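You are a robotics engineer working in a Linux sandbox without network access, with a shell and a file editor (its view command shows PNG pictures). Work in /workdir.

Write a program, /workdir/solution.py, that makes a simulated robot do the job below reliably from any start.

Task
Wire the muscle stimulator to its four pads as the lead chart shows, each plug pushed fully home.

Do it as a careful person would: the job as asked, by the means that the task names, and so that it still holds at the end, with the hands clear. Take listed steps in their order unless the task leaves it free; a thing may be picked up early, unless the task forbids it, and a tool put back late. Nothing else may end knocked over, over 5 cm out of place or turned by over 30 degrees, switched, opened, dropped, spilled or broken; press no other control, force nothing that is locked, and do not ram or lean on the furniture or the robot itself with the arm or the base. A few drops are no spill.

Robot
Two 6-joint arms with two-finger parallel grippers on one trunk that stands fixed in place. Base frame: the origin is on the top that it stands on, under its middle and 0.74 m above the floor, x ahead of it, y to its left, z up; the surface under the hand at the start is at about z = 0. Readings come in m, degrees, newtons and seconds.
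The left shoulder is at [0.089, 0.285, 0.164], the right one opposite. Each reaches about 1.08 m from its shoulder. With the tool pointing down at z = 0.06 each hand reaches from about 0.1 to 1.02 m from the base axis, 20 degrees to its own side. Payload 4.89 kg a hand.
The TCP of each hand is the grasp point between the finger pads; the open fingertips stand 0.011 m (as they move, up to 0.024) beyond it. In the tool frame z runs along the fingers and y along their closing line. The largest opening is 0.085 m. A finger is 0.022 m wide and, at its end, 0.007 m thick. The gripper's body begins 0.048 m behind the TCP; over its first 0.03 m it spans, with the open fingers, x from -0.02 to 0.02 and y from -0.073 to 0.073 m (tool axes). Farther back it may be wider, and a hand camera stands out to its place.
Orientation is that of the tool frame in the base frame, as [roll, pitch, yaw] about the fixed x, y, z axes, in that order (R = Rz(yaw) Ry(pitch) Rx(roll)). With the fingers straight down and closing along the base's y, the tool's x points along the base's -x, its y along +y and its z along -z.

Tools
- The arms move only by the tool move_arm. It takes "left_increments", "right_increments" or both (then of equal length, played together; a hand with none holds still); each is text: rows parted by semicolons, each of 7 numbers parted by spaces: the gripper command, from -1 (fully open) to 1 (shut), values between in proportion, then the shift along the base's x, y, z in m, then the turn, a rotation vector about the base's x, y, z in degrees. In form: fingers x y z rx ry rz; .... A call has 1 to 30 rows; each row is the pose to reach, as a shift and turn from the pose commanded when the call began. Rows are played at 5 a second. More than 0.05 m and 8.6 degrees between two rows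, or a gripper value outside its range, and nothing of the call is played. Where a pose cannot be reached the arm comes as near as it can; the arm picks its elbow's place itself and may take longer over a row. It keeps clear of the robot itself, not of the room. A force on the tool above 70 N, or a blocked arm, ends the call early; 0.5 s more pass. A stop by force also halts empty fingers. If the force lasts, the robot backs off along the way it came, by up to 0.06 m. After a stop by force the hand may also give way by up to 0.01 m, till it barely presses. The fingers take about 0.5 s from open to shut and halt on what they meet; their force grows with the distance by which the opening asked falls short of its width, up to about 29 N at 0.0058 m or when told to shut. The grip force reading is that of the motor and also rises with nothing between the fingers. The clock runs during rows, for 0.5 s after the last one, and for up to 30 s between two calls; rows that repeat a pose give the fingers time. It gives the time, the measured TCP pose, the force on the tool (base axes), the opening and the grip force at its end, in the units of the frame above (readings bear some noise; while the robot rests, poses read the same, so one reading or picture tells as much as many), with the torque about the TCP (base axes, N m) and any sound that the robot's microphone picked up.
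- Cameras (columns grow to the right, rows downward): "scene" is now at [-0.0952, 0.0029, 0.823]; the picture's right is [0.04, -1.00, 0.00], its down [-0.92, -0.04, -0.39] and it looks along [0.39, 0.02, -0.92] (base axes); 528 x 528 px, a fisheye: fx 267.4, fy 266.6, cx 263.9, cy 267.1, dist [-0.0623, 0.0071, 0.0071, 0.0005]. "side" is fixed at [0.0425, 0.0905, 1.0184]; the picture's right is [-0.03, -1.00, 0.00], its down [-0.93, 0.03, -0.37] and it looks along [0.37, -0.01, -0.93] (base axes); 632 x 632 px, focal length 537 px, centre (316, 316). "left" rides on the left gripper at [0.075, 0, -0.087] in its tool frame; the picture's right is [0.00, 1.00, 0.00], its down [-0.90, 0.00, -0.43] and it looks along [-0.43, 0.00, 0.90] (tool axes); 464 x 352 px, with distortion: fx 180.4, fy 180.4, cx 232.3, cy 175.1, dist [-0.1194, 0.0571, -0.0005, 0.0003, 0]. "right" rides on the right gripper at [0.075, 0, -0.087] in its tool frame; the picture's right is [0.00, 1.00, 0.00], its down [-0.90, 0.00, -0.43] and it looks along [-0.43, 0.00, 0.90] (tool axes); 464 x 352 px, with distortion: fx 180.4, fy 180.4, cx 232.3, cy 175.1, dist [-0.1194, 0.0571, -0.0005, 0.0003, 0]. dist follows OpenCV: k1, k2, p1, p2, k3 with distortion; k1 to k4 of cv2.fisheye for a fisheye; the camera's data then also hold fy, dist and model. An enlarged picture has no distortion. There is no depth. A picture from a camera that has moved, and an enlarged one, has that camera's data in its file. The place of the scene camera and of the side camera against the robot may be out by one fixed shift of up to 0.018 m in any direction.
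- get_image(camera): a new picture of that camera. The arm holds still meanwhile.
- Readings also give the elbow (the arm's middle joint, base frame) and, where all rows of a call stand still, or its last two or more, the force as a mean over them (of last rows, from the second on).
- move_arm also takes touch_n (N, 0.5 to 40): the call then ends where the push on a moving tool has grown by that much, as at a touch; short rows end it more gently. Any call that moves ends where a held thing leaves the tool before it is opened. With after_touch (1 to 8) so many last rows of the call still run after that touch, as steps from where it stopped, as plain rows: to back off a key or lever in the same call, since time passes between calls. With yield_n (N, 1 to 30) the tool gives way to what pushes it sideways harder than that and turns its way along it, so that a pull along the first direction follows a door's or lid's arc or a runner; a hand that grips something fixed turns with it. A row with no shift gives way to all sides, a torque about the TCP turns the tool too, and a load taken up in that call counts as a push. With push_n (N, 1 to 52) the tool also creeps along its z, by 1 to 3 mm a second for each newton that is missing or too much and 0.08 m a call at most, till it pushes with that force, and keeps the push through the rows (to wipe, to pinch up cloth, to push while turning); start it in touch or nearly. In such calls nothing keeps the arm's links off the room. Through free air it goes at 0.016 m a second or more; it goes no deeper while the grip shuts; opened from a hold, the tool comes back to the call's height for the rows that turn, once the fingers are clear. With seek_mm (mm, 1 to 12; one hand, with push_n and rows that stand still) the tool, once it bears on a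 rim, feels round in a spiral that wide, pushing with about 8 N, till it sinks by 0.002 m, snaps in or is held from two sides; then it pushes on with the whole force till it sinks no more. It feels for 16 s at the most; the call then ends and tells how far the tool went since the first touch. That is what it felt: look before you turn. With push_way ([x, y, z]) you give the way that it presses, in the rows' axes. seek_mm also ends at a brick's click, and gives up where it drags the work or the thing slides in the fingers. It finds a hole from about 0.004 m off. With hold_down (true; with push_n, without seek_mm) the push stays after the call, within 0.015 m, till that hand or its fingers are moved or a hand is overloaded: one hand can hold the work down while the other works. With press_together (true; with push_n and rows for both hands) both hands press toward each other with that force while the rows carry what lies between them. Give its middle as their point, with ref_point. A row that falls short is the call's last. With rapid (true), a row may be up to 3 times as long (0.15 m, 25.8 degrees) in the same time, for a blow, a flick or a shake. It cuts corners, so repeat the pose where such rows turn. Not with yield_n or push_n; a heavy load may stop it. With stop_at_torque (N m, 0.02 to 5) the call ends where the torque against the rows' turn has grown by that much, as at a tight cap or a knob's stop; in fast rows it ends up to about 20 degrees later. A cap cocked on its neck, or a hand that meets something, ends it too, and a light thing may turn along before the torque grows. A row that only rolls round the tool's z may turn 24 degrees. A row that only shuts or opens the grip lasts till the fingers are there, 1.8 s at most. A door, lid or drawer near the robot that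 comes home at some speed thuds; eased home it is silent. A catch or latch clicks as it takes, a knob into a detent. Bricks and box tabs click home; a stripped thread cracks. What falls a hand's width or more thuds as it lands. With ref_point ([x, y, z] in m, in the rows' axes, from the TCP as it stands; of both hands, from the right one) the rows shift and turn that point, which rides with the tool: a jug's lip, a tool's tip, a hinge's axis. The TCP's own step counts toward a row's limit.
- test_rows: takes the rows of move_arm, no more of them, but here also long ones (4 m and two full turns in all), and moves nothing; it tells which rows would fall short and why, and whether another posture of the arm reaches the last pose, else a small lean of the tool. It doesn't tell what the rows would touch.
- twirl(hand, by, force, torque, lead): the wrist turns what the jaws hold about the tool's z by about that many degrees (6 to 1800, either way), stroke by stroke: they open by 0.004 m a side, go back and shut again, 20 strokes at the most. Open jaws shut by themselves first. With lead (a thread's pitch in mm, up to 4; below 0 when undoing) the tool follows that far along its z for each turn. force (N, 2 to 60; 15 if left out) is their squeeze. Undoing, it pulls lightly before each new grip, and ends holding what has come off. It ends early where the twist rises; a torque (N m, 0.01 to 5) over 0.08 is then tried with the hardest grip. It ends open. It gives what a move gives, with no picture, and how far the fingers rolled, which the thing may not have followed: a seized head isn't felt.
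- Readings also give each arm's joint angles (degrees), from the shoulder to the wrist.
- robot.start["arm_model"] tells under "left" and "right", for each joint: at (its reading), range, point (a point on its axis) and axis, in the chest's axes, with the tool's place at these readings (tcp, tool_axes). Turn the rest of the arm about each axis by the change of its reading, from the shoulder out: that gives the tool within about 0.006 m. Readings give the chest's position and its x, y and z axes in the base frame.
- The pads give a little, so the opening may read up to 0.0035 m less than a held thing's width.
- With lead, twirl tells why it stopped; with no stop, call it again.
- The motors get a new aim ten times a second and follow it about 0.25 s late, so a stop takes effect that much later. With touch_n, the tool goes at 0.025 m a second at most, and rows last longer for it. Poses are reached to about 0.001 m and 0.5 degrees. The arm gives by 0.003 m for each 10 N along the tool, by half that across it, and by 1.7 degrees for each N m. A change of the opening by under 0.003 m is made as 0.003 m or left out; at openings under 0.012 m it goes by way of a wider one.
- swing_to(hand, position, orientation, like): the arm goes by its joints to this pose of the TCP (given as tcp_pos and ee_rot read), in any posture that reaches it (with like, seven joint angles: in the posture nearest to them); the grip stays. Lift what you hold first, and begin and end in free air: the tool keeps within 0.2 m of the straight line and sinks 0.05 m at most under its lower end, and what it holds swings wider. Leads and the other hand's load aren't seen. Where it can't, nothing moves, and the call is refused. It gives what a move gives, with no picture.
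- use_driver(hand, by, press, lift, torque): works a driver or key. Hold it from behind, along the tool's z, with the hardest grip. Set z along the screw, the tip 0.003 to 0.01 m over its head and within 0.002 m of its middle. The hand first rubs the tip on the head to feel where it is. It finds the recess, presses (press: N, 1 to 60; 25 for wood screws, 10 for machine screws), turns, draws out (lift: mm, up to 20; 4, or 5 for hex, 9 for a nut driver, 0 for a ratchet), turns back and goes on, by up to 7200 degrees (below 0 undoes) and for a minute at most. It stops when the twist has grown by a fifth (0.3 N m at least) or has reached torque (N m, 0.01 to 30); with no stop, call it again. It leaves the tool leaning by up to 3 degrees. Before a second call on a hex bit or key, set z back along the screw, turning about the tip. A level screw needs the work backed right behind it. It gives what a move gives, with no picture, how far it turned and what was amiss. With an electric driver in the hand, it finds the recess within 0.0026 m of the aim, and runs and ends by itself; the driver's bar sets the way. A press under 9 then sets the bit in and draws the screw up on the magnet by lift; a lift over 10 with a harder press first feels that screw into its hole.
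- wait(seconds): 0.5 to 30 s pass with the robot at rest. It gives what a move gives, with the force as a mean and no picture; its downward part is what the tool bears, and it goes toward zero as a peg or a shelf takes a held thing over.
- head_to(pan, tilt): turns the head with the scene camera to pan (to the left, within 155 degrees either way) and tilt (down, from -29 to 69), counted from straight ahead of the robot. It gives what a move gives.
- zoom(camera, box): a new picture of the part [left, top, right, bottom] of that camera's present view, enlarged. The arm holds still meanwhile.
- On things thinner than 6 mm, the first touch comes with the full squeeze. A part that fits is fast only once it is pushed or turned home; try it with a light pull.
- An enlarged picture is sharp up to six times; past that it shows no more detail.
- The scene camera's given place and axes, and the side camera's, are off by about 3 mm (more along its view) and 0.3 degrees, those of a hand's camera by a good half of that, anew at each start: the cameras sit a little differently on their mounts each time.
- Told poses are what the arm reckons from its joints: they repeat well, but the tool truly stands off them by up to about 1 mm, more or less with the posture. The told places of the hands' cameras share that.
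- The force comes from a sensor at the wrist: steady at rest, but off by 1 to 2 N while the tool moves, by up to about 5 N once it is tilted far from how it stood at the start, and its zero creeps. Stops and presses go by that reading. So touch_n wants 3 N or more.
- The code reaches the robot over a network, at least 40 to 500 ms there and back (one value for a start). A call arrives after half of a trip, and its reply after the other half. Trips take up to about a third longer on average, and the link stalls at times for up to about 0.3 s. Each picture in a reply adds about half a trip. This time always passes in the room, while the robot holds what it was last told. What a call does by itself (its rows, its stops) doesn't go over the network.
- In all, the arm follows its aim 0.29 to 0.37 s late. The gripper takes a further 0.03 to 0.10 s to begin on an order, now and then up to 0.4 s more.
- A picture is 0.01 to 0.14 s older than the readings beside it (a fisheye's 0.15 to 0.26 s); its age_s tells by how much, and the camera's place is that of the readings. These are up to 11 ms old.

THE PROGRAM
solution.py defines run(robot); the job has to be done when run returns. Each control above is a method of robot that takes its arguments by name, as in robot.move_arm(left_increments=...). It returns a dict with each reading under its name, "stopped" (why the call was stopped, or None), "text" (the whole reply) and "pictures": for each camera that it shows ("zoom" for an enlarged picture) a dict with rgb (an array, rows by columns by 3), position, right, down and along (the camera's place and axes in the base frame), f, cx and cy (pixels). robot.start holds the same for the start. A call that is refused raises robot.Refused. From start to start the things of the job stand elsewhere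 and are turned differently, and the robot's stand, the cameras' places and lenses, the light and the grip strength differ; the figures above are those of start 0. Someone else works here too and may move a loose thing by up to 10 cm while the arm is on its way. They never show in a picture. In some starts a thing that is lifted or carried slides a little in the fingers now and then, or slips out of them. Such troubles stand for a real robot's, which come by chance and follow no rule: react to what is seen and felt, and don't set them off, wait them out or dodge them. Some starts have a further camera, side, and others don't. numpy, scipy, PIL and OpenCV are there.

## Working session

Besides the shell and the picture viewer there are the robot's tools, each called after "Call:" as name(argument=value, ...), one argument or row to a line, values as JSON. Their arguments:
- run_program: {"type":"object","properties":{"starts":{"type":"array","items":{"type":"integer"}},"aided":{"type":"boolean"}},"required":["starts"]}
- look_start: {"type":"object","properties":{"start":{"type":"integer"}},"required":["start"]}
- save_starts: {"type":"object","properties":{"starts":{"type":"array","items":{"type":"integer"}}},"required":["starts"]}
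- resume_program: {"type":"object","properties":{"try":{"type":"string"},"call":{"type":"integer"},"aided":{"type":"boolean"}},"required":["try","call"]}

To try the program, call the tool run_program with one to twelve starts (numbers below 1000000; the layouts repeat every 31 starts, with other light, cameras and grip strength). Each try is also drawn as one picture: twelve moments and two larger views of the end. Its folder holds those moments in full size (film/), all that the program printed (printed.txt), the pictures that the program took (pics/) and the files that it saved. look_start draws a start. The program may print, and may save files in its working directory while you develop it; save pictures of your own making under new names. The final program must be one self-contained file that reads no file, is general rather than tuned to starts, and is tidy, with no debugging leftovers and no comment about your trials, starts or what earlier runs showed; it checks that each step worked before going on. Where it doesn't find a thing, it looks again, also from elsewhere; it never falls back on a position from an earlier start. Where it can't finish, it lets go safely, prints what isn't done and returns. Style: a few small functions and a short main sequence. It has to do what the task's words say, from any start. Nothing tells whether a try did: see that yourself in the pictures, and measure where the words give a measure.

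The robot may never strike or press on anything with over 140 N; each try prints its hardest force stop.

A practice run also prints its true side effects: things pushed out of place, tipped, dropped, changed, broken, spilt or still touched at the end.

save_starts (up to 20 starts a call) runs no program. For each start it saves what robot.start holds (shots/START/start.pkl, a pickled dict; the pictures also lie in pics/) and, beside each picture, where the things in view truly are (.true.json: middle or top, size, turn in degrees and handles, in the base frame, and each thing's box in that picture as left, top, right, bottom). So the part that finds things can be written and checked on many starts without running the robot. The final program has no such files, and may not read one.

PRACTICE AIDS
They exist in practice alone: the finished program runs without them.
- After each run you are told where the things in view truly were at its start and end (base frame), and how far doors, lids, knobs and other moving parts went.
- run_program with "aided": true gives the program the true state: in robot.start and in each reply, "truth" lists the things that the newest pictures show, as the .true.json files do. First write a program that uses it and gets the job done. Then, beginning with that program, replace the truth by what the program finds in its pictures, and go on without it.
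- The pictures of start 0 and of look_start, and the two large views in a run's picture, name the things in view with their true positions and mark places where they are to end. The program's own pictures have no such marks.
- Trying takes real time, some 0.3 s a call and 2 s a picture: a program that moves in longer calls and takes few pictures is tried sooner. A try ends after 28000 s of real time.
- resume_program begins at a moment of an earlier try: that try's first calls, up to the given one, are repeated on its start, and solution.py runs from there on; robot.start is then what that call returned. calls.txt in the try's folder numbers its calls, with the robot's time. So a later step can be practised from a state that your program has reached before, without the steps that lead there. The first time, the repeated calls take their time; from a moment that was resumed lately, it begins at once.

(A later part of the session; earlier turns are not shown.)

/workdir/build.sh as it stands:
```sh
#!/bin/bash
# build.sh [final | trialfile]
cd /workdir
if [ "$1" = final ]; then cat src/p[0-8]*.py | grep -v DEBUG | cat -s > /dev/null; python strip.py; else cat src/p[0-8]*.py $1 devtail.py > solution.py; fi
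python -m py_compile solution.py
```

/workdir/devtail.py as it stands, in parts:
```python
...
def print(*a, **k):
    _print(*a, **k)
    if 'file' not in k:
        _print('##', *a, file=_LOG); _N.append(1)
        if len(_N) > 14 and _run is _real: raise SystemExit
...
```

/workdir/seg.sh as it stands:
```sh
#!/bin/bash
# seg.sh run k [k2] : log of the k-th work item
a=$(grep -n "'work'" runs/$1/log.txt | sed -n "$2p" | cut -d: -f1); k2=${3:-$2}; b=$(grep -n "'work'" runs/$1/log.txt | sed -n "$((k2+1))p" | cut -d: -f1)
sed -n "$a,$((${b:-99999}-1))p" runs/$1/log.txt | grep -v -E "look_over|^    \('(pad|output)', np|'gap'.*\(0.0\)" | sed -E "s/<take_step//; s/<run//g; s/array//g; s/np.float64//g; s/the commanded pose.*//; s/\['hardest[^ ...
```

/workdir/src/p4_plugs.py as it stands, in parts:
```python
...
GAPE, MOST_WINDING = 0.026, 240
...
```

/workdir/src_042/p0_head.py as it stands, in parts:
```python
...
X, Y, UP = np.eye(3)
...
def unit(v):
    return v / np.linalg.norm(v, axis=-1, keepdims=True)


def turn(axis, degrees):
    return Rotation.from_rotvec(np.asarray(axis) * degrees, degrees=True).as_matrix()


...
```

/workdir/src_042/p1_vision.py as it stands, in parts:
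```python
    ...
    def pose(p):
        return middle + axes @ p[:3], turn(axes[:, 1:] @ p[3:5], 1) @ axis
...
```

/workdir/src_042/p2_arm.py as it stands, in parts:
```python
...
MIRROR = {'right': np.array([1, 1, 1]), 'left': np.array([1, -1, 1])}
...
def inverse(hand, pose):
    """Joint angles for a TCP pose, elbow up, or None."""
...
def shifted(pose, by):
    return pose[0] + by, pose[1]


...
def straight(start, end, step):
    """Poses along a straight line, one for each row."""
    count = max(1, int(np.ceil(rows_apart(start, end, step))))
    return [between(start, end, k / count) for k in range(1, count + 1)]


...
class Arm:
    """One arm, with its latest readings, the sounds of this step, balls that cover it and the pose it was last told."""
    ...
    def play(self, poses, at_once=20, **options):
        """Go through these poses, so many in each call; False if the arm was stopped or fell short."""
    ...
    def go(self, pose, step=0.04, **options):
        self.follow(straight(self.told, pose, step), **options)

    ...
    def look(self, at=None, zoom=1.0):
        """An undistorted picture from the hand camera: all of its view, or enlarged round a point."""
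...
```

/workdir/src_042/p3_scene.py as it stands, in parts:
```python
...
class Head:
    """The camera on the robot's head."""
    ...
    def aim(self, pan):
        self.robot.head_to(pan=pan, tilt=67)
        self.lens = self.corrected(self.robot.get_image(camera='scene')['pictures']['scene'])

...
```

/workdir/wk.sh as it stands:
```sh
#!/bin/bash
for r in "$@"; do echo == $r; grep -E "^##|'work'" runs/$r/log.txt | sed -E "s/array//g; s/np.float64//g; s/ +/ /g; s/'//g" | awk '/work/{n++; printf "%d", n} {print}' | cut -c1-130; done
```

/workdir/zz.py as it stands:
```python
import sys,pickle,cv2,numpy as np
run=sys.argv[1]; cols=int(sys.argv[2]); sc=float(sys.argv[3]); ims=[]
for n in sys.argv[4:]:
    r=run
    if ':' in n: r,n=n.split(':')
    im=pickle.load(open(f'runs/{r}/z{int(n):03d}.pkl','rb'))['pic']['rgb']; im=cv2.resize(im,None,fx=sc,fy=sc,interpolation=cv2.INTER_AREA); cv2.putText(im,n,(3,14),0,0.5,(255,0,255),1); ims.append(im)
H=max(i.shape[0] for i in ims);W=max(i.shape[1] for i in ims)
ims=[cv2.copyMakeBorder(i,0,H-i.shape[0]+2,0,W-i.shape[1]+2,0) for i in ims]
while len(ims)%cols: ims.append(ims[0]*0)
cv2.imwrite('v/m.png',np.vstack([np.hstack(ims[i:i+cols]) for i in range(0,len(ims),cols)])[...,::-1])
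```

Call:
run_program(
  starts=[51,16,13,15,18,45],
  aided=true,
)

```text
start 51: the program ran to its end; ended at 1011 s after 469 calls; force stops 1, the hardest at 70 N; side effects: none; picture: runs/042_start51/film.png
truly, at the start (base frame, m): red lead middle [0.214, 0.085, 0.006]; red plug middle [0.081, 0.15, 0.006], turned -108.0 degrees; red plug middle [0.067, 0.106, 0.006], turned -108.0 degrees; blue lead middle [0.287, -0.014, 0.002]; blue plug middle [0.138, -0.02, 0.006], turned -79.0 degrees; blue plug middle [0.147, -0.065, 0.006], turned -79.0 degrees; yellow lead middle [0.218, 0.663, 0.002]; yellow plug middle [0.088, 0.613, 0.006], turned -76.0 degrees; yellow plug middle [0.099, 0.568, 0.006], turned -76.0 degrees; green lead middle [0.42, 0.653, 0.002]; green plug middle [0.271, 0.664, 0.006], turned -86.0 degrees; green plug middle [0.275, 0.619, 0.006], turned -86.0 degrees; lead chart middle [0.473, 0.238, 0.089], turned -78.0 degrees; pad board middle [0.253, 0.209, 0.014], turned -90.0 degrees; clear tube middle [0.295, -0.175, 0.064], turned 180.0 degrees; muscle stimulator middle [0.286, 0.446, 0.037], turned -83.0 degrees
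truly, at the end (base frame, m): red lead middle [0.182, 0.416, 0.036]; red plug middle [0.216, 0.255, 0.04], turned 48.0 degrees; red plug middle [0.208, 0.493, 0.01], turned 89.0 degrees; blue lead middle [0.243, 0.295, 0.049]; blue plug middle [0.289, 0.164, 0.04], turned 96.0 degrees; blue plug middle [0.24, 0.453, 0.036], turned -72.0 degrees; yellow lead middle [0.419, 0.003, 0.003]; yellow plug middle [0.275, 0.031, 0.006], turned -110.0 degrees; yellow plug middle [0.299, 0.08, 0.006], turned -130.0 degrees; green lead middle [0.243, 0.251, 0.036]; green plug middle [0.265, 0.368, 0.036], turned 104.0 degrees; green plug middle [0.29, 0.254, 0.04], turned -29.0 degrees
red lead: another cord lies between the fingers
red lead: the right arm did not get there: None
red lead: there is no room to move it
red lead: there is no room to move it
red lead: there is no room to move it
red lead: there is no room to move it
red lead: there is no room to move it
red lead: there is no room to move it
red lead: there is no room to move it
blue lead: there is no room to hold the stimulator
red lead: there is no room to move it
blue lead: there is no room to hold the stimulator
red lead: there is no room to move it
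blue lead: its plug does not go home
red lead: there is no room to move it

start 16: the program ran to its end; ended at 1147 s after 544 calls; force stops 0; side effects: none; picture: runs/042_start16/film.png
truly, at the start (base frame, m): red lead middle [0.299, 0.023, 0.002]; red plug middle [0.147, 0.016, 0.006], turned -60.0 degrees; red plug middle [0.17, -0.024, 0.006], turned -60.0 degrees; blue lead middle [0.346, -0.136, 0.002]; blue plug middle [0.209, -0.106, 0.006], turned -109.0 degrees; blue plug middle [0.194, -0.15, 0.006], turned -109.0 degrees; yellow lead middle [0.286, 0.632, 0.002]; yellow plug middle [0.147, 0.576, 0.006], turned -59.0 degrees; yellow plug middle [0.171, 0.537, 0.006], turned -59.0 degrees; green lead middle [0.292, 0.54, 0.002]; green plug middle [0.154, 0.484, 0.006], turned -59.0 degrees; green plug middle [0.177, 0.445, 0.006], turned -59.0 degrees; lead chart middle [0.505, 0.253, 0.089], turned -102.0 degrees; leaflet middle [0.881, -0.03, 0.133], turned 90.0 degrees; clear tube middle [0.345, -0.225, 0.064], turned 180.0 degrees; muscle stimulator middle [0.328, 0.389, 0.037], turned -94.0 degrees
truly, at the end (base frame, m): red lead middle [0.296, 0.363, 0.064]; red plug middle [0.281, 0.449, 0.036], turned 94.0 degrees; blue lead middle [0.313, 0.288, 0.071]; blue plug middle [0.285, 0.406, 0.036], turned -88.0 degrees; blue plug middle [0.342, 0.115, 0.04], turned 171.0 degrees; yellow lead middle [0.299, 0.248, 0.066]; yellow plug middle [0.268, 0.115, 0.04], turned 74.0 degrees; yellow plug middle [0.287, 0.362, 0.036], turned -86.0 degrees; green lead middle [0.333, 0.207, 0.047]; green plug middle [0.342, 0.205, 0.04], turned -106.0 degrees; green plug middle [0.289, 0.318, 0.036], turned -88.0 degrees
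red lead: a cord lies across its plug
red lead: the left arm did not get there: None
blue lead: the left arm did not get there: None

start 13: the program ran to its end; ended at 662 s after 277 calls; force stops 0; side effects: none; picture: runs/042_start13/film.png
truly, at the start (base frame, m): red lead middle [0.284, 0.053, 0.003]; red plug middle [0.151, 0.12, 0.006], turned -107.0 degrees; red plug middle [0.137, 0.075, 0.006], turned -107.0 degrees; blue lead middle [0.352, 0.022, 0.002]; blue plug middle [0.207, 0.057, 0.006], turned -95.0 degrees; blue plug middle [0.203, 0.011, 0.006], turned -95.0 degrees; yellow lead middle [0.257, 0.631, 0.004]; yellow plug middle [0.11, 0.643, 0.006], turned -105.0 degrees; green lead middle [0.407, 0.706, 0.002]; green plug middle [0.273, 0.64, 0.006], turned -55.0 degrees; green plug middle [0.299, 0.603, 0.006], turned -55.0 degrees; muscle stimulator middle [0.361, 0.46, 0.037], turned -87.0 degrees; lead chart middle [0.61, 0.289, 0.089], turned -92.0 degrees; pad board middle [0.285, 0.228, 0.014], turned -88.0 degrees; clear tube middle [0.345, -0.175, 0.064], turned 180.0 degrees; clear tube middle [0.345, -0.235, 0.064], turned 180.0 degrees
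truly, at the end (base frame, m): red lead middle [0.22, 0.211, 0.06]; red plug middle [0.134, 0.203, 0.04], turned -78.0 degrees; red plug middle [0.252, 0.299, 0.036], turned 165.0 degrees; blue lead middle [0.357, 0.023, 0.002]; blue plug middle [0.217, 0.051, 0.006], turned -84.0 degrees; blue plug middle [0.203, 0.011, 0.006], turned -94.0 degrees; yellow lead middle [0.586, -0.012, 0.004]; yellow plug middle [0.529, -0.146, 0.006], turned 155.0 degrees; green lead middle [0.277, 0.229, 0.036]; green plug middle [0.201, 0.172, 0.04], turned -7.0 degrees; green plug middle [0.38, 0.269, 0.036], turned 167.0 degrees
red lead: the right hand does not bear on the stimulator
the pad board or the stimulator is not in view
the pad board or the stimulator is not in view
the pad board or the stimulator is not in view
the pad board or the stimulator is not in view
the pad board or the stimulator is not in view
the pad board or the stimulator is not in view
Not done: the blue lead into pad B, the blue lead into output 2, the yellow lead into pad D, the yellow lead into output 3

start 15: the program ran to its end; ended at 848 s after 379 calls; force stops 0; side effects: none; picture: runs/042_start15/film.png
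truly, at the start (base frame, m): red lead middle [0.483, -0.08, 0.002]; red plug middle [0.36, 0.005, 0.006], turned -116.0 degrees; red plug middle [0.34, -0.036, 0.006], turned -116.0 degrees; blue lead middle [0.252, -0.068, 0.002]; blue plug middle [0.121, 0.003, 0.006], turned -110.0 degrees; blue plug middle [0.105, -0.04, 0.006], turned -110.0 degrees; yellow lead middle [0.381, 0.745, 0.002]; yellow plug middle [0.25, 0.674, 0.006], turned -53.0 degrees; yellow plug middle [0.278, 0.638, 0.006], turned -53.0 degrees; green lead middle [0.375, 0.57, 0.002]; green plug middle [0.228, 0.595, 0.006], turned -91.0 degrees; green plug middle [0.227, 0.55, 0.006], turned -91.0 degrees; muscle stimulator middle [0.362, 0.405, 0.037], turned -86.0 degrees; pad board middle [0.299, 0.154, 0.014], turned -91.0 degrees; clear tube middle [0.345, -0.225, 0.064], turned 180.0 degrees; lead chart middle [0.598, 0.264, 0.089], turned -86.0 degrees
truly, at the end (base frame, m): red lead middle [0.301, 0.347, 0.071]; red plug middle [0.29, 0.464, 0.036], turned 95.0 degrees; red plug middle [0.263, 0.2, 0.04], turned 110.0 degrees; blue lead middle [0.264, 0.228, 0.024]; blue plug middle [0.293, 0.42, 0.036], turned 94.0 degrees; blue plug middle [0.336, 0.109, 0.04], turned 151.0 degrees; yellow lead middle [0.231, 0.259, 0.051]; yellow plug middle [0.262, 0.11, 0.04], turned 162.0 degrees; yellow plug middle [0.296, 0.376, 0.036], turned 95.0 degrees; green lead middle [0.254, 0.199, 0.033]; green plug middle [0.337, 0.199, 0.04], turned -122.0 degrees; green plug middle [0.299, 0.332, 0.036], turned -86.0 degrees
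green lead: there is no room to move it
green lead: there is no room to move it
green lead: there is no room to move it
yellow lead: it is not in view
no lead can be worked on

start 18: the program ran to its end; ended at 847 s after 408 calls; force stops 0; side effects: none; picture: runs/042_start18/film.png
truly, at the start (base frame, m): red lead middle [0.369, 0.107, 0.002]; red plug middle [0.221, 0.087, 0.006], turned -73.0 degrees; red plug middle [0.234, 0.043, 0.006], turned -73.0 degrees; blue lead middle [0.328, -0.097, 0.002]; blue plug middle [0.209, -0.016, 0.006], turned -126.0 degrees; blue plug middle [0.182, -0.053, 0.006], turned -126.0 degrees; yellow lead middle [0.385, 0.761, 0.002]; yellow plug middle [0.243, 0.715, 0.006], turned -63.0 degrees; yellow plug middle [0.264, 0.674, 0.006], turned -63.0 degrees; green lead middle [0.372, 0.539, 0.002]; green plug middle [0.231, 0.543, 0.006], turned -97.0 degrees; green plug middle [0.225, 0.498, 0.006], turned -97.0 degrees; clear tube middle [0.345, -0.225, 0.064], turned 180.0 degrees; lead chart middle [0.587, 0.203, 0.089], turned -101.0 degrees; clear tube middle [0.345, -0.285, 0.064], turned 180.0 degrees; yellow ball middle [0.265, -0.225, 0.017], turned 180.0 degrees
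truly, at the end (base frame, m): red lead middle [0.258, 0.386, 0.027]; red plug middle [0.197, 0.288, 0.04], turned -6.0 degrees; red plug middle [0.329, 0.464, 0.036], turned -83.0 degrees; blue lead middle [0.288, 0.326, 0.039]; blue plug middle [0.263, 0.193, 0.041], turned -54.0 degrees; blue plug middle [0.335, 0.42, 0.036], turned -84.0 degrees; yellow lead middle [0.283, 0.257, 0.058]; yellow plug middle [0.19, 0.198, 0.04], turned 144.0 degrees; yellow plug middle [0.34, 0.376, 0.036], turned 97.0 degrees; green lead middle [0.312, 0.273, 0.021]; green plug middle [0.345, 0.333, 0.036], turned 98.0 degrees; green plug middle [0.27, 0.282, 0.04], turned -9.0 degrees

start 45: the program ran to its end; ended at 1220 s after 630 calls; force stops 0; side effects: none; picture: runs/042_start45/film.png
truly, at the start (base frame, m): red lead middle [0.239, 0.173, 0.013]; red plug middle [0.121, 0.124, 0.006], turned -58.0 degrees; red plug middle [0.146, 0.085, 0.006], turned -58.0 degrees; blue lead middle [0.401, -0.006, 0.002]; blue plug middle [0.253, -0.025, 0.006], turned -74.0 degrees; blue plug middle [0.266, -0.069, 0.006], turned -74.0 degrees; yellow lead middle [0.278, 0.602, 0.002]; yellow plug middle [0.151, 0.68, 0.006], turned -113.0 degrees; yellow plug middle [0.133, 0.637, 0.006], turned -113.0 degrees; green lead middle [0.289, 0.464, 0.002]; green plug middle [0.185, 0.571, 0.006], turned -127.0 degrees; green plug middle [0.158, 0.535, 0.006], turned -127.0 degrees; clear tube middle [0.345, -0.175, 0.064], turned 180.0 degrees; clear tube middle [0.345, -0.235, 0.064], turned 180.0 degrees; yellow ball middle [0.265, -0.175, 0.017], turned 180.0 degrees; pad board middle [0.272, 0.195, 0.014], turned -87.0 degrees
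truly, at the end (base frame, m): red lead middle [0.23, 0.384, 0.036]; red plug middle [0.233, 0.238, 0.04], turned 151.0 degrees; red plug middle [0.286, 0.513, 0.036], turned -97.0 degrees; blue lead middle [0.285, 0.347, 0.049]; blue plug middle [0.281, 0.47, 0.036], turned 83.0 degrees; blue plug middle [0.312, 0.152, 0.04], turned -85.0 degrees; yellow lead middle [0.275, 0.293, 0.069]; yellow plug middle [0.276, 0.426, 0.036], turned -97.0 degrees; yellow plug middle [0.238, 0.148, 0.04], turned -102.0 degrees; green lead middle [0.237, 0.327, 0.047]; green plug middle [0.271, 0.382, 0.036], turned 83.0 degrees; green plug middle [0.307, 0.242, 0.04], turned -81.0 degrees
green lead: the left arm did not get there: None
```

```bash
cd /workdir; ./wk.sh 042_start13; W=190 ./seg.sh 042_start13 7 | cut -c1-200 | tail -50
```

```text
== 042_start13
1 (work, yellow, [pad, output], move_lead, ([ 0.1635, 0.676 , 0. , 160. ]), )
2 (work, red, [pad, output], plug_in, ([ 0.153, 0.118, 0. , 160. ]), (pad, left, 48))
3 (work, red, [output], plug_in, ([ 0.138, 0.07 , 0. , 160. ]), (output, left, 7))
## red lead: the right hand does not bear on the stimulator
4 (work, red, [output], push_again, ([0.3016, 0.519 , 0.036 ]), )
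5 (work, green, [pad, output], move_lead, ([ 0.48 , 0.7735, 0. , 170. ]), )
6 (work, green, [pad, output], plug_in, ([ 0.1815, -0.0485, 0. , 210. ]), (pad, right, 48))
7 (work, green, [output], plug_in, ([ 0.216 , -0.0485, 0. , 240. ]), (output, right, 7))
## the pad board or the stimulator is not in view
## the pad board or the stimulator is not in view
## the pad board or the stimulator is not in view
## the pad board or the stimulator is not in view
## the pad board or the stimulator is not in view
## the pad board or the stimulator is not in view
## Not done: the blue lead into pad B, the blue lead into output 2, the yellow lead into pad D, the yellow lead into output 3
 ('work', 'green', ['output'], 'plug_in', ([ 0.216 , -0.0485, 0. , 240. ]), ('output', 'right', 7))
219 t564 travel<pick_plug<plug_in r [ 0.2254 -0.0313 0.1148] [-180, -7, -120] F [-0.1, 0.5, -1.1] w 0.0256 0.0 
220 z062 look<sight<pick_plug right real 752
221 t566 come_down<pick_plug<plug_in r [ 0.2185 -0.0387 0.0474] [-180, -7, -120] F [0.1, 0.4, -0.5] w 0.0256 0.1 
222 t569 come_down<pick_plug<plug_in r [ 0.2186 -0.0399 0.0251] [-180, -7, -120] F [0.5, 0.2, -0.3] w 0.0256 0.0 
223 z063 look<pick_plug<plug_in right real 755
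 ('plug', 1.0, ([ 0.0199, -0.947 , 2.8832, 0.8412, -1.953 , -0.0237]))
 ('hold', ([0.0068, 0. , 0.0172]), ([0.9924, 0. , 0.123 ]))
224 t571 grip<take<pick_plug r [ 0.2186 -0.04 0.0253] [-180, -7, -120] F [0.2, -0.2, 0.6] w 0.0121 28.8 
225 t573 pick_plug<plug_in r [ 0.2183 -0.0401 0.1052] [-180, -7, -120] F [0.3, 0.2, -0.8] w 0.0121 28.8 
226 z064 look<check_hold<pick_plug right real 761
 ('plug', 0.69, ([ 0.2617, 0.3856, -0.1964, -0.0173, 0.2593, -0.1086]))
 ('aside', -0.38, -0.38, 0.3)
227 t579 travel<carry<plug_in r [0.3201 0.2728 0.3801] [-150, -6, 0] F [-0.6, -0.7, -0.1] w 0.0115 28.8 
228 t581 travel<carry<plug_in r [0.324 0.3398 0.1793] [-150, -6, -1] F [-0.7, -0.9, 0.2] w 0.0115 28.2 
229 z065 look<carry<plug_in right real 778
 ('flat', (0.99), ([ 0.3624, 0.4577, 0.0023, 2.8716, 0.0193, -0.0198]))
230 t585 take_aim<plug_in r [0.2983 0.3797 0.1201] [-150, -6, 0] F [-0.3, -1.0, -1.0] w 0.0115 28.9 
231 z066 look<take_aim<plug_in right real 786
 ('flat', (0.99), ([ 0.3622, 0.4572, 0.0029, 2.8523, -0.1506, -0.0597]))
232 z067 look<check_hold<plug_in right real 787
 ('plug', 0.78, ([ 0.0707, 0.9679, -0.2433, -0.0292, -0.0163, -0.1016]))
 ('aside', -1.34, -1.29, 0.1)
 ('duck', (0.03), 0.014)
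233 t590 plug_in r [0.262 0.3772 0.052 ] [-150, -6, -1] F [-1.0, -1.7, -0.4] w 0.0115 29.0 
234 t591 find_hole<plug_in r [0.2709 0.3774 0.0521] [-150, -6, 0] F [-0.8, -1.1, 0.1] w 0.0115 28.6 
235 t594 find_hole<plug_in r [0.2781 0.3774 0.0525] [-150, -6, 0] F [-2.3, -0.9, -0.4] w 0.0115 28.8 row 10 (right hand): TOUCH; the
 ('peck', (0, 0), 4.4, (([ 0.0072, -0.0013, 0.0172]), ([0.9924, 0. , 0.123 ])))
236 t600 travel<brace<push_home l [0.417 0.3853 0.2258] [-175, -13, 90] F [0.5, 0.0, 0.4] w 0.0124 0.1 
237 t601 travel<brace<push_home l [0.3984 0.4402 0.177 ] [-172, -13, 89] F [0.6, -0.5, 0.6] w 0.0124 0.0 
238 t603 brace<push_home<plug_in l [0.3909 0.4541 0.1192] [-172, -13, 89] F [1.0, -0.1, 0.8] w 0.0124 0.1 
239 t607 bear_down<push_home<plug_in l [0.3964 0.4543 0.099 ] [-173, -13, 89] F [6.7, 1.2, 39.9] w 0.0108 5.8 
240 t608 bear_down<push_home<plug_in l [0.3961 0.4543 0.0992] [-174, -13, 89] F [12.2, -1.7, 40.9] w 0.0101 3.7 
241 t612 push<push_home<plug_in r [0.288 0.3784 0.0525] [-150, -6, 0] F [-3.1, 0.4, -1.9] w 0.0115 28.9 oF [11.8, -1.7, 40.9] ['heard: snap'] row 12 (right hand): TOUCH; the
 ('pushed', 14.2, ([ 0.1695, -0.0503, 0.2162]))
242 t614 grip<let_go<plug_in r [0.2879 0.3784 0.0529] [-150, -6, -1] F [-1.1, -1.5, -0.5] w 0.0256 0.0 oF [12.1, -1.9, 40.7] 
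243 t616 let_go<plug_in r [0.2829 0.3535 0.1652] [-150, -6, -1] F [-1.0, -1.0, -1.9] w 0.0256 0.0 oF [11.8, -1.7, 41.1] 
244 t617 ease_off<withdraw l [0.3889 0.4542 0.1086] [-173, -13, 89] F [0.2, 0.0, -0.3] w 0.0121 0.1 row 3 (left hand): the held thing left the tool; 
245 t619 ease_off<withdraw l [0.396 0.4403 0.1669] [-173, -13, 89] F [0.2, -0.1, -0.1] w 0.0121 0.0 
246 t625 travel<park<withdraw l [0.1223 0.1762 0.6195] [176, 1, 113] F [0.0, 0.7, 0.3] w 0.0121 0.2 
247 t627 travel<park<withdraw l [-0.04 0.2137 0.6719] [180, 0, 100] F [0.4, 0.4, 0.3] w 0.0121 0.1 
248 t632 travel<park<withdraw r [ 0.0201 -0.0141 0.6297] [-175, 11, -71] F [0.6, 0.3, -0.3] w 0.0256 0.1 ['heard: thud'] 
249 t636 travel<park<withdraw r [-0.0401 -0.2136 0.6722] [-180, 0, -100] F [0.3, 0.3, -0.8] w 0.0256 0.0 
## the pad board or the stimulator is not in view
## the pad board or the stimulator is not in view
## the pad board or the stimulator is not in view
## the pad board or the stimulator is not in view
## the pad board or the stimulator is not in view
## the pad board or the stimulator is not in view
## Not done: the blue lead into pad B, the blue lead into output 2, the yellow lead into pad D, the yellow lead into output 3
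```

View /workdir/runs/042_start13/film.png

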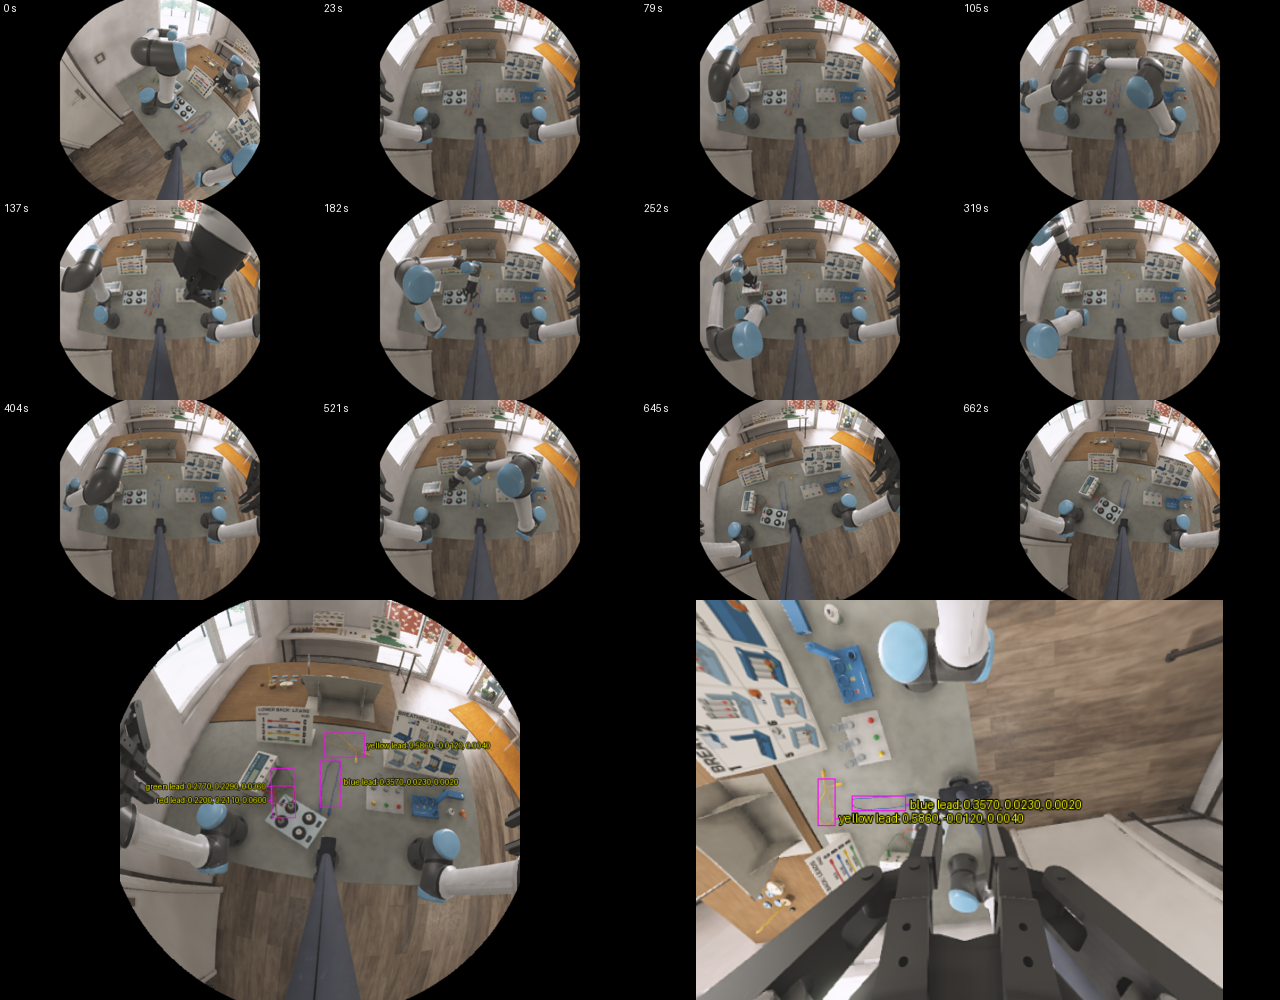

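```bash
cd /workdir && python zz.py 042_start13 3 0.9 62 64 65 66 67 69; cp v/m.png v/a.png; python sv.py 042_start13 6 7
```

```text
(no output)
```

View /workdir/v/a.png

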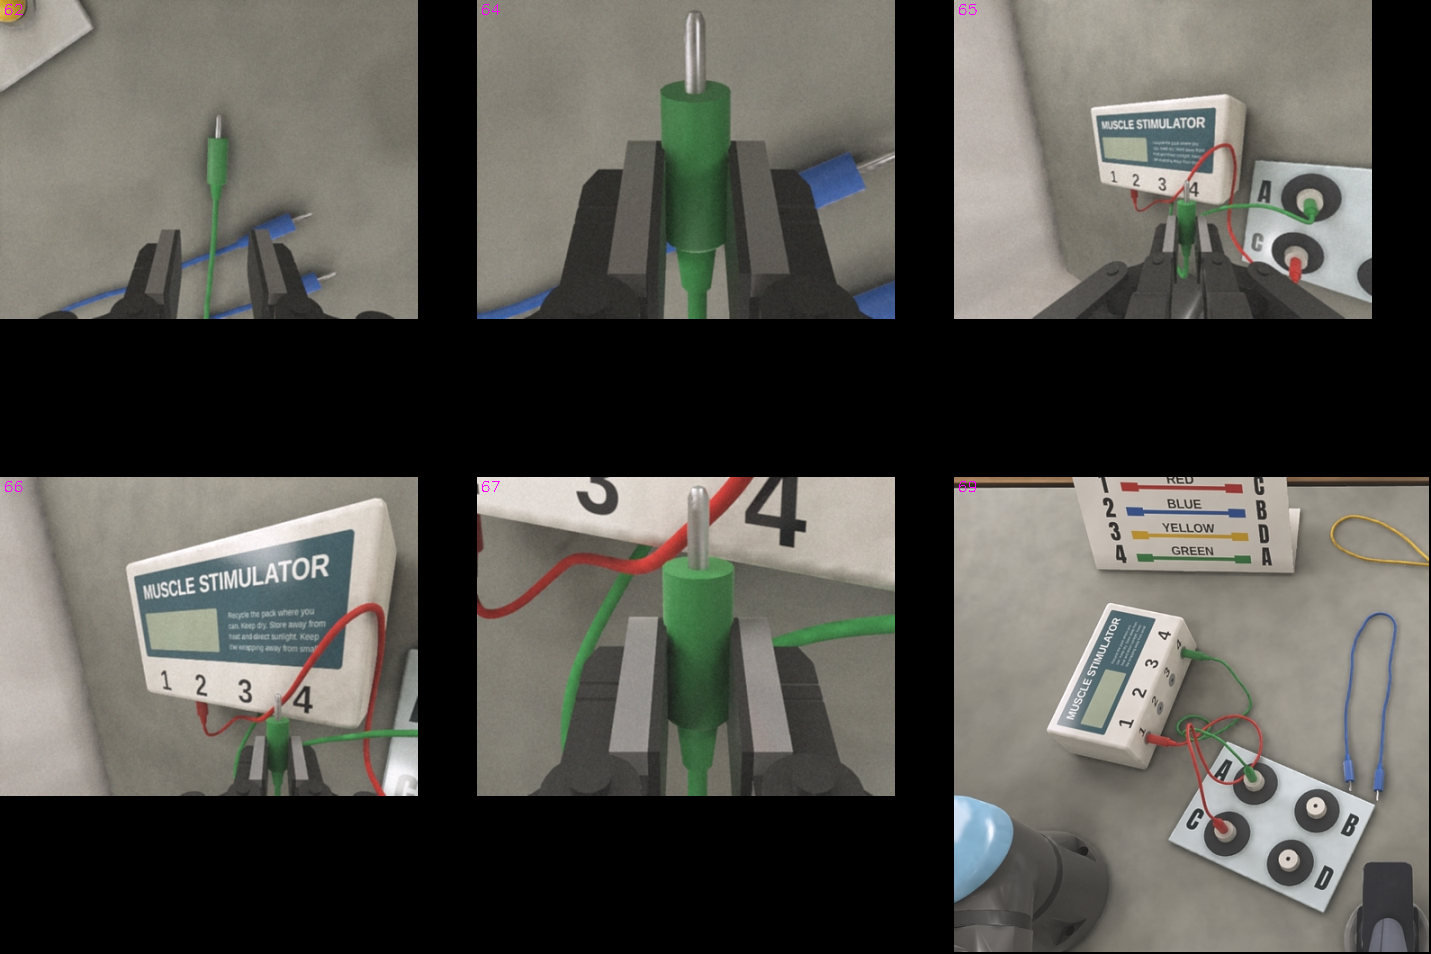

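View /workdir/v/m.png

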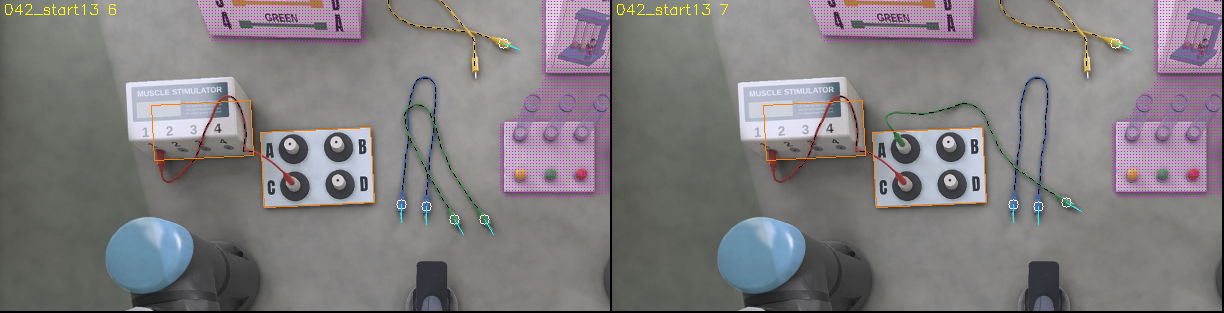

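```bash
cd /workdir && cat > t16.py <<'EOF'

def trial(robot):
    arms = {h: Arm(robot, h) for h in MIRROR}; head = Head(robot); head.aim(15)
    arm = arms['right']; arm.opening = GAPE
    for k in range(4):
        p = arm.pose[0]
        head.look([p + [a, b, c] for a in (-0.1, 0.1) for b in (-0.12, 0.12) for c in (-0.1, 0.1)])
        arm.look()
        if not arm.play(straight(arm.told, shifted(arm.told, 0.05 * UP), 0.005), touch_n=3.5): break
    p = arm.pose[0]
    head.look([p + [a, b, c] for a in (-0.1, 0.1) for b in (-0.12, 0.12) for c in (-0.1, 0.1)])
    arm.look()
EOF
./build.sh t16.py; sed -n '246,249p' runs/042_start13/calls.txt
```

```text
246 624.8 s move_arm
247 627.3 s move_arm
248 632.5 s move_arm
249 635.8 s move_arm
```

Call:
resume_program(
  try="042_start13",
  call=247,
  aided=true,
)

```text
start 13: the program ran to its end; ended at 636 s after 9 calls; force stops 0; side effects: stim red lead is still touched; picture: runs/043_start13/film.png
truly, at the start (base frame, m): red lead middle [0.284, 0.053, 0.003]; red plug middle [0.151, 0.12, 0.006], turned -107.0 degrees; red plug middle [0.137, 0.075, 0.006], turned -107.0 degrees; blue lead middle [0.352, 0.022, 0.002]; blue plug middle [0.207, 0.057, 0.006], turned -95.0 degrees; blue plug middle [0.203, 0.011, 0.006], turned -95.0 degrees; yellow lead middle [0.257, 0.631, 0.004]; yellow plug middle [0.11, 0.643, 0.006], turned -105.0 degrees; green lead middle [0.407, 0.706, 0.002]; green plug middle [0.273, 0.64, 0.006], turned -55.0 degrees; green plug middle [0.299, 0.603, 0.006], turned -55.0 degrees; muscle stimulator middle [0.361, 0.46, 0.037], turned -87.0 degrees; lead chart middle [0.61, 0.289, 0.089], turned -92.0 degrees; pad board middle [0.285, 0.228, 0.014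], turned -88.0 degrees; clear tube middle [0.345, -0.175, 0.064], turned 180.0 degrees; clear tube middle [0.345, -0.235, 0.064], turned 180.0 degrees
truly, at the end (base frame, m): red lead middle [0.278, 0.352, 0.135]; red plug middle [0.261, 0.272, 0.065], turned -45.0 degrees; red plug middle [0.291, 0.52, 0.036], turned 96.0 degrees; blue lead middle [0.352, 0.023, 0.002]; blue plug middle [0.207, 0.06, 0.006], turned -95.0 degrees; blue plug middle [0.203, 0.011, 0.006], turned -94.0 degrees; yellow lead middle [0.586, -0.012, 0.004]; yellow plug middle [0.529, -0.146, 0.006], turned 155.0 degrees; green lead middle [0.28, 0.396, 0.064]; green plug middle [0.333, 0.274, 0.049], turned 19.0 degrees; green plug middle [0.298, 0.389, 0.036], turned 93.0 degrees; muscle stimulator middle [0.361, 0.458, 0.037], turned -87.0 degrees; pad board middle [0.292, 0.229, 0.03], turned -89.0 degrees; lead chart middle [0.61, 0.289, 0.089], turned -92.0 degrees
```

```bash
cd /workdir && cut -c1-170 runs/043_start13/log.txt; python zz.py 043_start13 3 0.9 1 3 5 2 4 6
```

```text
3 z001 look<trial<run scene real 9
4 z002 look<trial<run right real 11
5 t634 trial<run<<module> r [0.2829 0.3545 0.1968] [-149, -6, -1] F [-0.6, -0.7, -3.2] w 0.0252 0.0   row 9 (right hand): TOUCH; the 
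6 z003 look<trial<run scene real 21
7 z004 look<trial<run right real 23Traceback (most recent call last):
  File "/workdir/zz.py", line 6, in <module>
    im=pickle.load(open(f'runs/{r}/z{int(n):03d}.pkl','rb'))['pic']['rgb']; im=cv2.resize(im,None,fx=sc,fy=sc,interpolation=cv2.INTER_AREA); cv2.putText(im,n,(3,14),0,0.5,(255,0,255),1); ims.append(im)
                   ~~~~^^^^^^^^^^^^^^^^^^^^^^^^^^^^^^^^^^^^
FileNotFoundError: [Errno 2] No such file or directory: 'runs/043_start13/z005.pkl'
```

View /workdir/v/m.png

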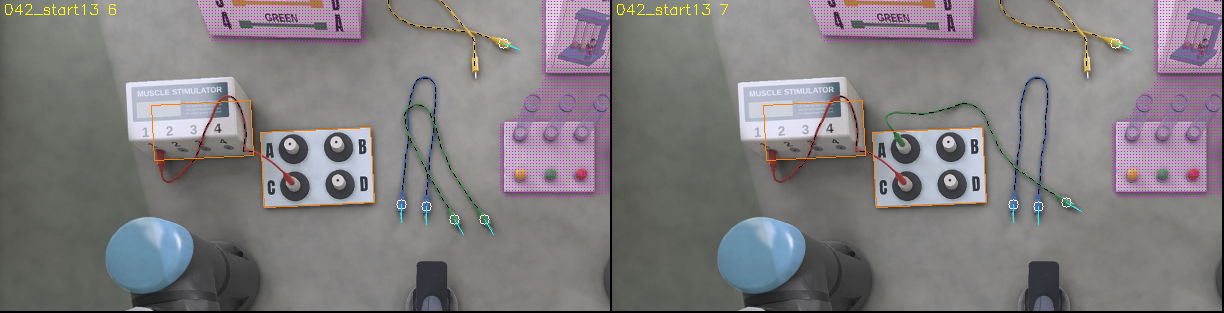

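```bash
cd /workdir && python zz.py 043_start13 2 1.2 1 3 2 4
```

```text
(no output)
```

View /workdir/v/m.png

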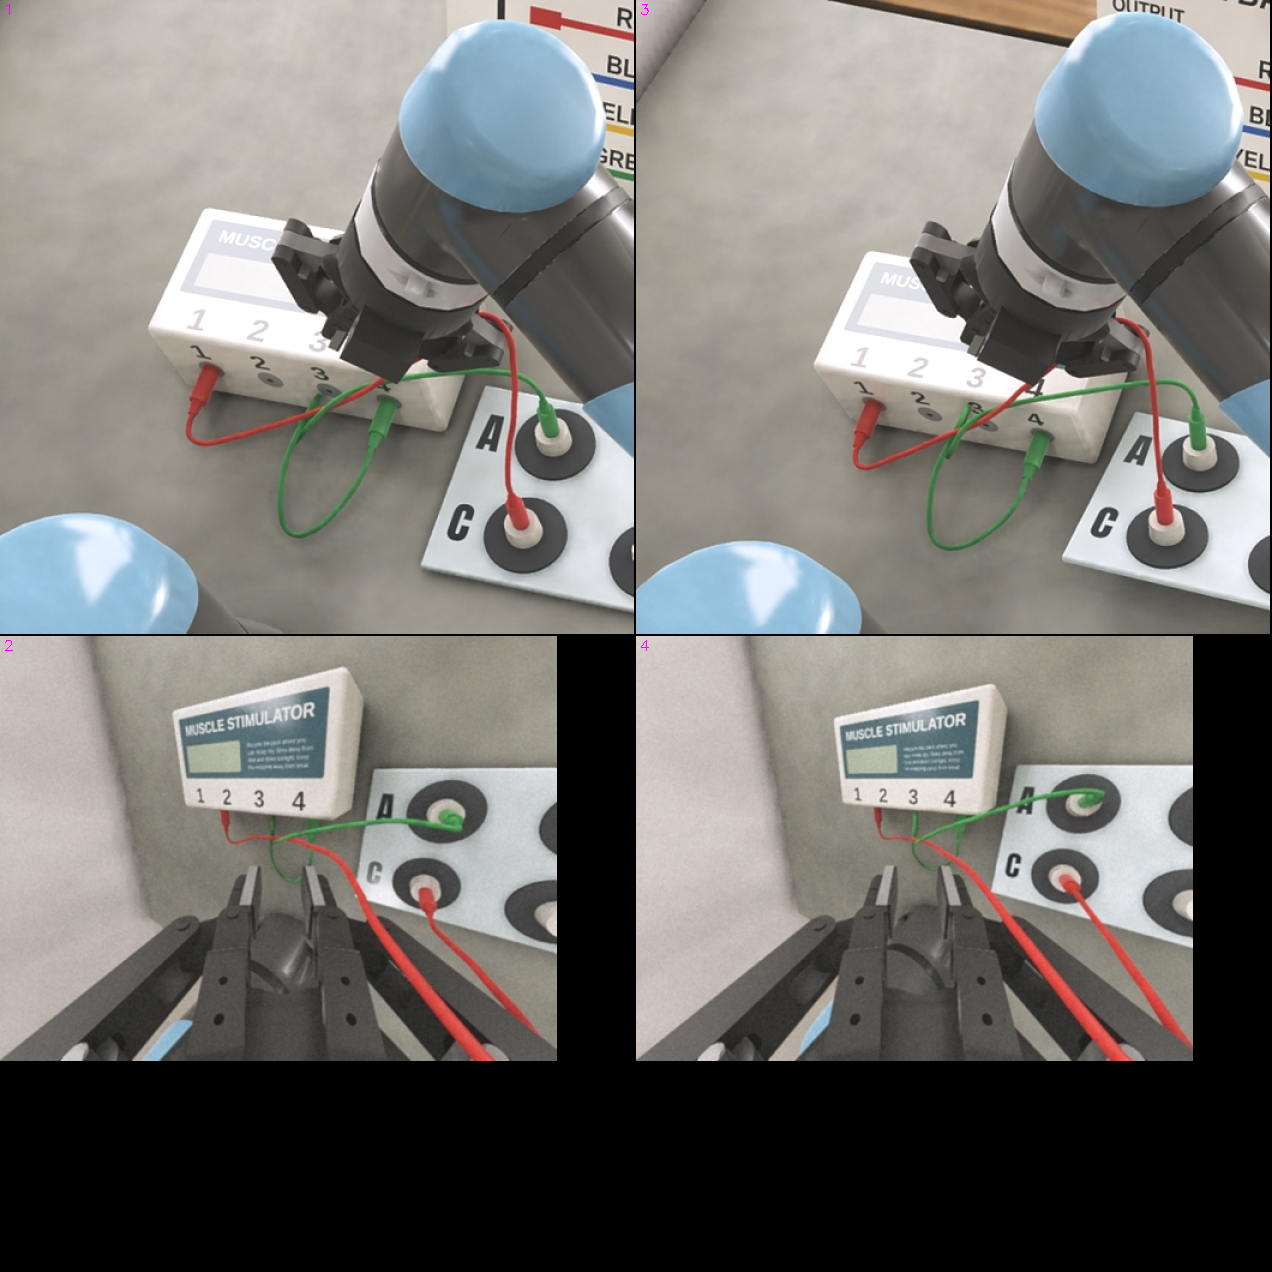

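```bash
cd /workdir && cat > t16.py <<'EOF'

def trial(robot):
    arms = {h: Arm(robot, h) for h in MIRROR}; head = Head(robot); head.aim(15)
    arm = arms['right']; arm.opening = GAPE
    def ft():
        r = robot.wait(seconds=0.5); return np.array(r['right_wrist_force']), np.array(r['right_wrist_torque'])
    def see():
        p = arm.pose[0]
        head.look([p + [a, b, c] for a in (-0.1, 0.1) for b in (-0.12, 0.12) for c in (-0.1, 0.1)])
    arm.play(straight(arm.told, shifted(arm.told, -0.03 * UP), 0.01))
    start = arm.told; f0, t0 = ft()
    arm.play(straight(arm.told, shifted(arm.told, 0.12 * UP), 0.005), 30, touch_n=3.5)
    f1, t1 = ft(); F, T = f1 - f0, t1 - t0
    print(f0, t0, f1, t1, 'line', np.cross(F, T) / (F @ F), 'tool', np.cross(F, T) / (F @ F) @ arm.pose[1], unit(F) @ arm.pose[1])
    arm.play(straight(arm.told, shifted(arm.told, -0.04 * UP), 0.01))
    p, R = arm.told; hook = np.array([0, 0.045, -0.08]); peg = R[:, 1]
    R2 = turn(unit(np.cross(peg, -UP)), np.degrees(np.arccos(-peg[2])) - 20) @ R
    goal = p + R @ hook - R2 @ hook, R2
    print(inverse('right', goal), goal[0])
    arm.go(goal, 0.02); see()
    away = -unit(peg * [1, 1, 0])
    print(arm.play(straight(arm.told, shifted(arm.told, 0.12 * UP + 0.04 * away), 0.005), 30, touch_n=3.5)); see()
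EOF
./build.sh t16.py
```

```text
(no output)
```

Call:
resume_program(
  try="042_start13",
  call=247,
  aided=true,
)

```text
start 13: the program ran to its end; ended at 653 s after 13 calls; force stops 0; side effects: none; picture: runs/044_start13/film.png
truly, at the start (base frame, m): red lead middle [0.284, 0.053, 0.003]; red plug middle [0.151, 0.12, 0.006], turned -107.0 degrees; red plug middle [0.137, 0.075, 0.006], turned -107.0 degrees; blue lead middle [0.352, 0.022, 0.002]; blue plug middle [0.207, 0.057, 0.006], turned -95.0 degrees; blue plug middle [0.203, 0.011, 0.006], turned -95.0 degrees; yellow lead middle [0.257, 0.631, 0.004]; yellow plug middle [0.11, 0.643, 0.006], turned -105.0 degrees; green lead middle [0.407, 0.706, 0.002]; green plug middle [0.273, 0.64, 0.006], turned -55.0 degrees; green plug middle [0.299, 0.603, 0.006], turned -55.0 degrees; muscle stimulator middle [0.361, 0.46, 0.037], turned -87.0 degrees; lead chart middle [0.61, 0.289, 0.089], turned -92.0 degrees; pad board middle [0.285, 0.228, 0.014], turned -88.0 degrees; clear tube middle [0.345, -0.175, 0.064], turned 180.0 degrees; clear tube middle [0.345, -0.235, 0.064], turned 180.0 degrees
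truly, at the end (base frame, m): red lead middle [0.279, 0.364, 0.069]; red plug middle [0.247, 0.271, 0.04], turned -43.0 degrees; red plug middle [0.291, 0.52, 0.036], turned 93.0 degrees; blue lead middle [0.352, 0.023, 0.002]; blue plug middle [0.207, 0.06, 0.006], turned -95.0 degrees; blue plug middle [0.203, 0.011, 0.006], turned -94.0 degrees; yellow lead middle [0.586, -0.012, 0.004]; yellow plug middle [0.486, -0.088, 0.006], turned 93.0 degrees; green lead middle [0.274, 0.394, 0.036]; green plug middle [0.32, 0.274, 0.04], turned 20.0 degrees; green plug middle [0.298, 0.389, 0.036], turned 93.0 degrees; muscle stimulator middle [0.361, 0.458, 0.037], turned -87.0 degrees; pad board middle [0.285, 0.228, 0.014], turned -88.0 degrees
[-0.2 -0.7 -0.7] [ 0.08 -0.01 -0.03] [-0.7 -1.1 -0.5] [ 0.12 -0.08 -0.09] line [ 0.0844 -0.0489  0.1133] tool [ 0.0965 -0.0109 -0.1137] [-0.7032  0.3323 -0.6285]
[  56.8726   34.1174   95.4719  197.2587   63.2967 -103.0191] [0.2821 0.3646 0.2764]
True
```

```bash
cd /workdir && cut -c1-200 runs/044_start13/log.txt; python zz.py 044_start13 2 1 1 2; ls runs/044_start13/film
```

```text
3 t632 trial<run<<module> r [0.2827 0.3534 0.1356] [-150, -6, -1] F [-0.4, -1.0, -0.4] w 0.0256 0.0   
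5 t640 trial<run<<module> r [0.2826 0.3532 0.2551] [-150, -6, -1] F [-0.7, -1.3, -0.6] w 0.0256 0.1   
## [-0.2 -0.7 -0.7] [ 0.08 -0.01 -0.03] [-0.7 -1.1 -0.5] [ 0.12 -0.08 -0.09] line [ 0.0844 -0.0489  0.1133] tool [ 0.0965 -0.0109 -0.1137] [-0.7032  0.3323 -0.6285]
7 t643 trial<run<<module> r [0.2826 0.3533 0.2158] [-150, -6, -1] F [-0.2, -0.7, -0.2] w 0.0256 0.0   
## [  56.8726   34.1174   95.4719  197.2587   63.2967 -103.0191] [0.2821 0.3646 0.2764]
8 t645 trial<run<<module> r [0.2828 0.3647 0.2764] [-110, -3, -4] F [-3.6, -3.2, -0.1] w 0.0256 0.1   
9 z001 look<see<trial scene real 26
10 t652 trial<run<<module> r [0.2804 0.4048 0.3963] [-110, -2, -4] F [-3.1, -3.1, -0.2] w 0.0256 0.1   
## True
11 z002 look<see<trial scene real 31
00_625s.png
01_625s.png
02_625s.png
03_630s.png
04_630s.png
05_630s.png
06_630s.png
07_630s.png
08_630s.png
09_653s.png
10_653s.png
11_653s.png
```

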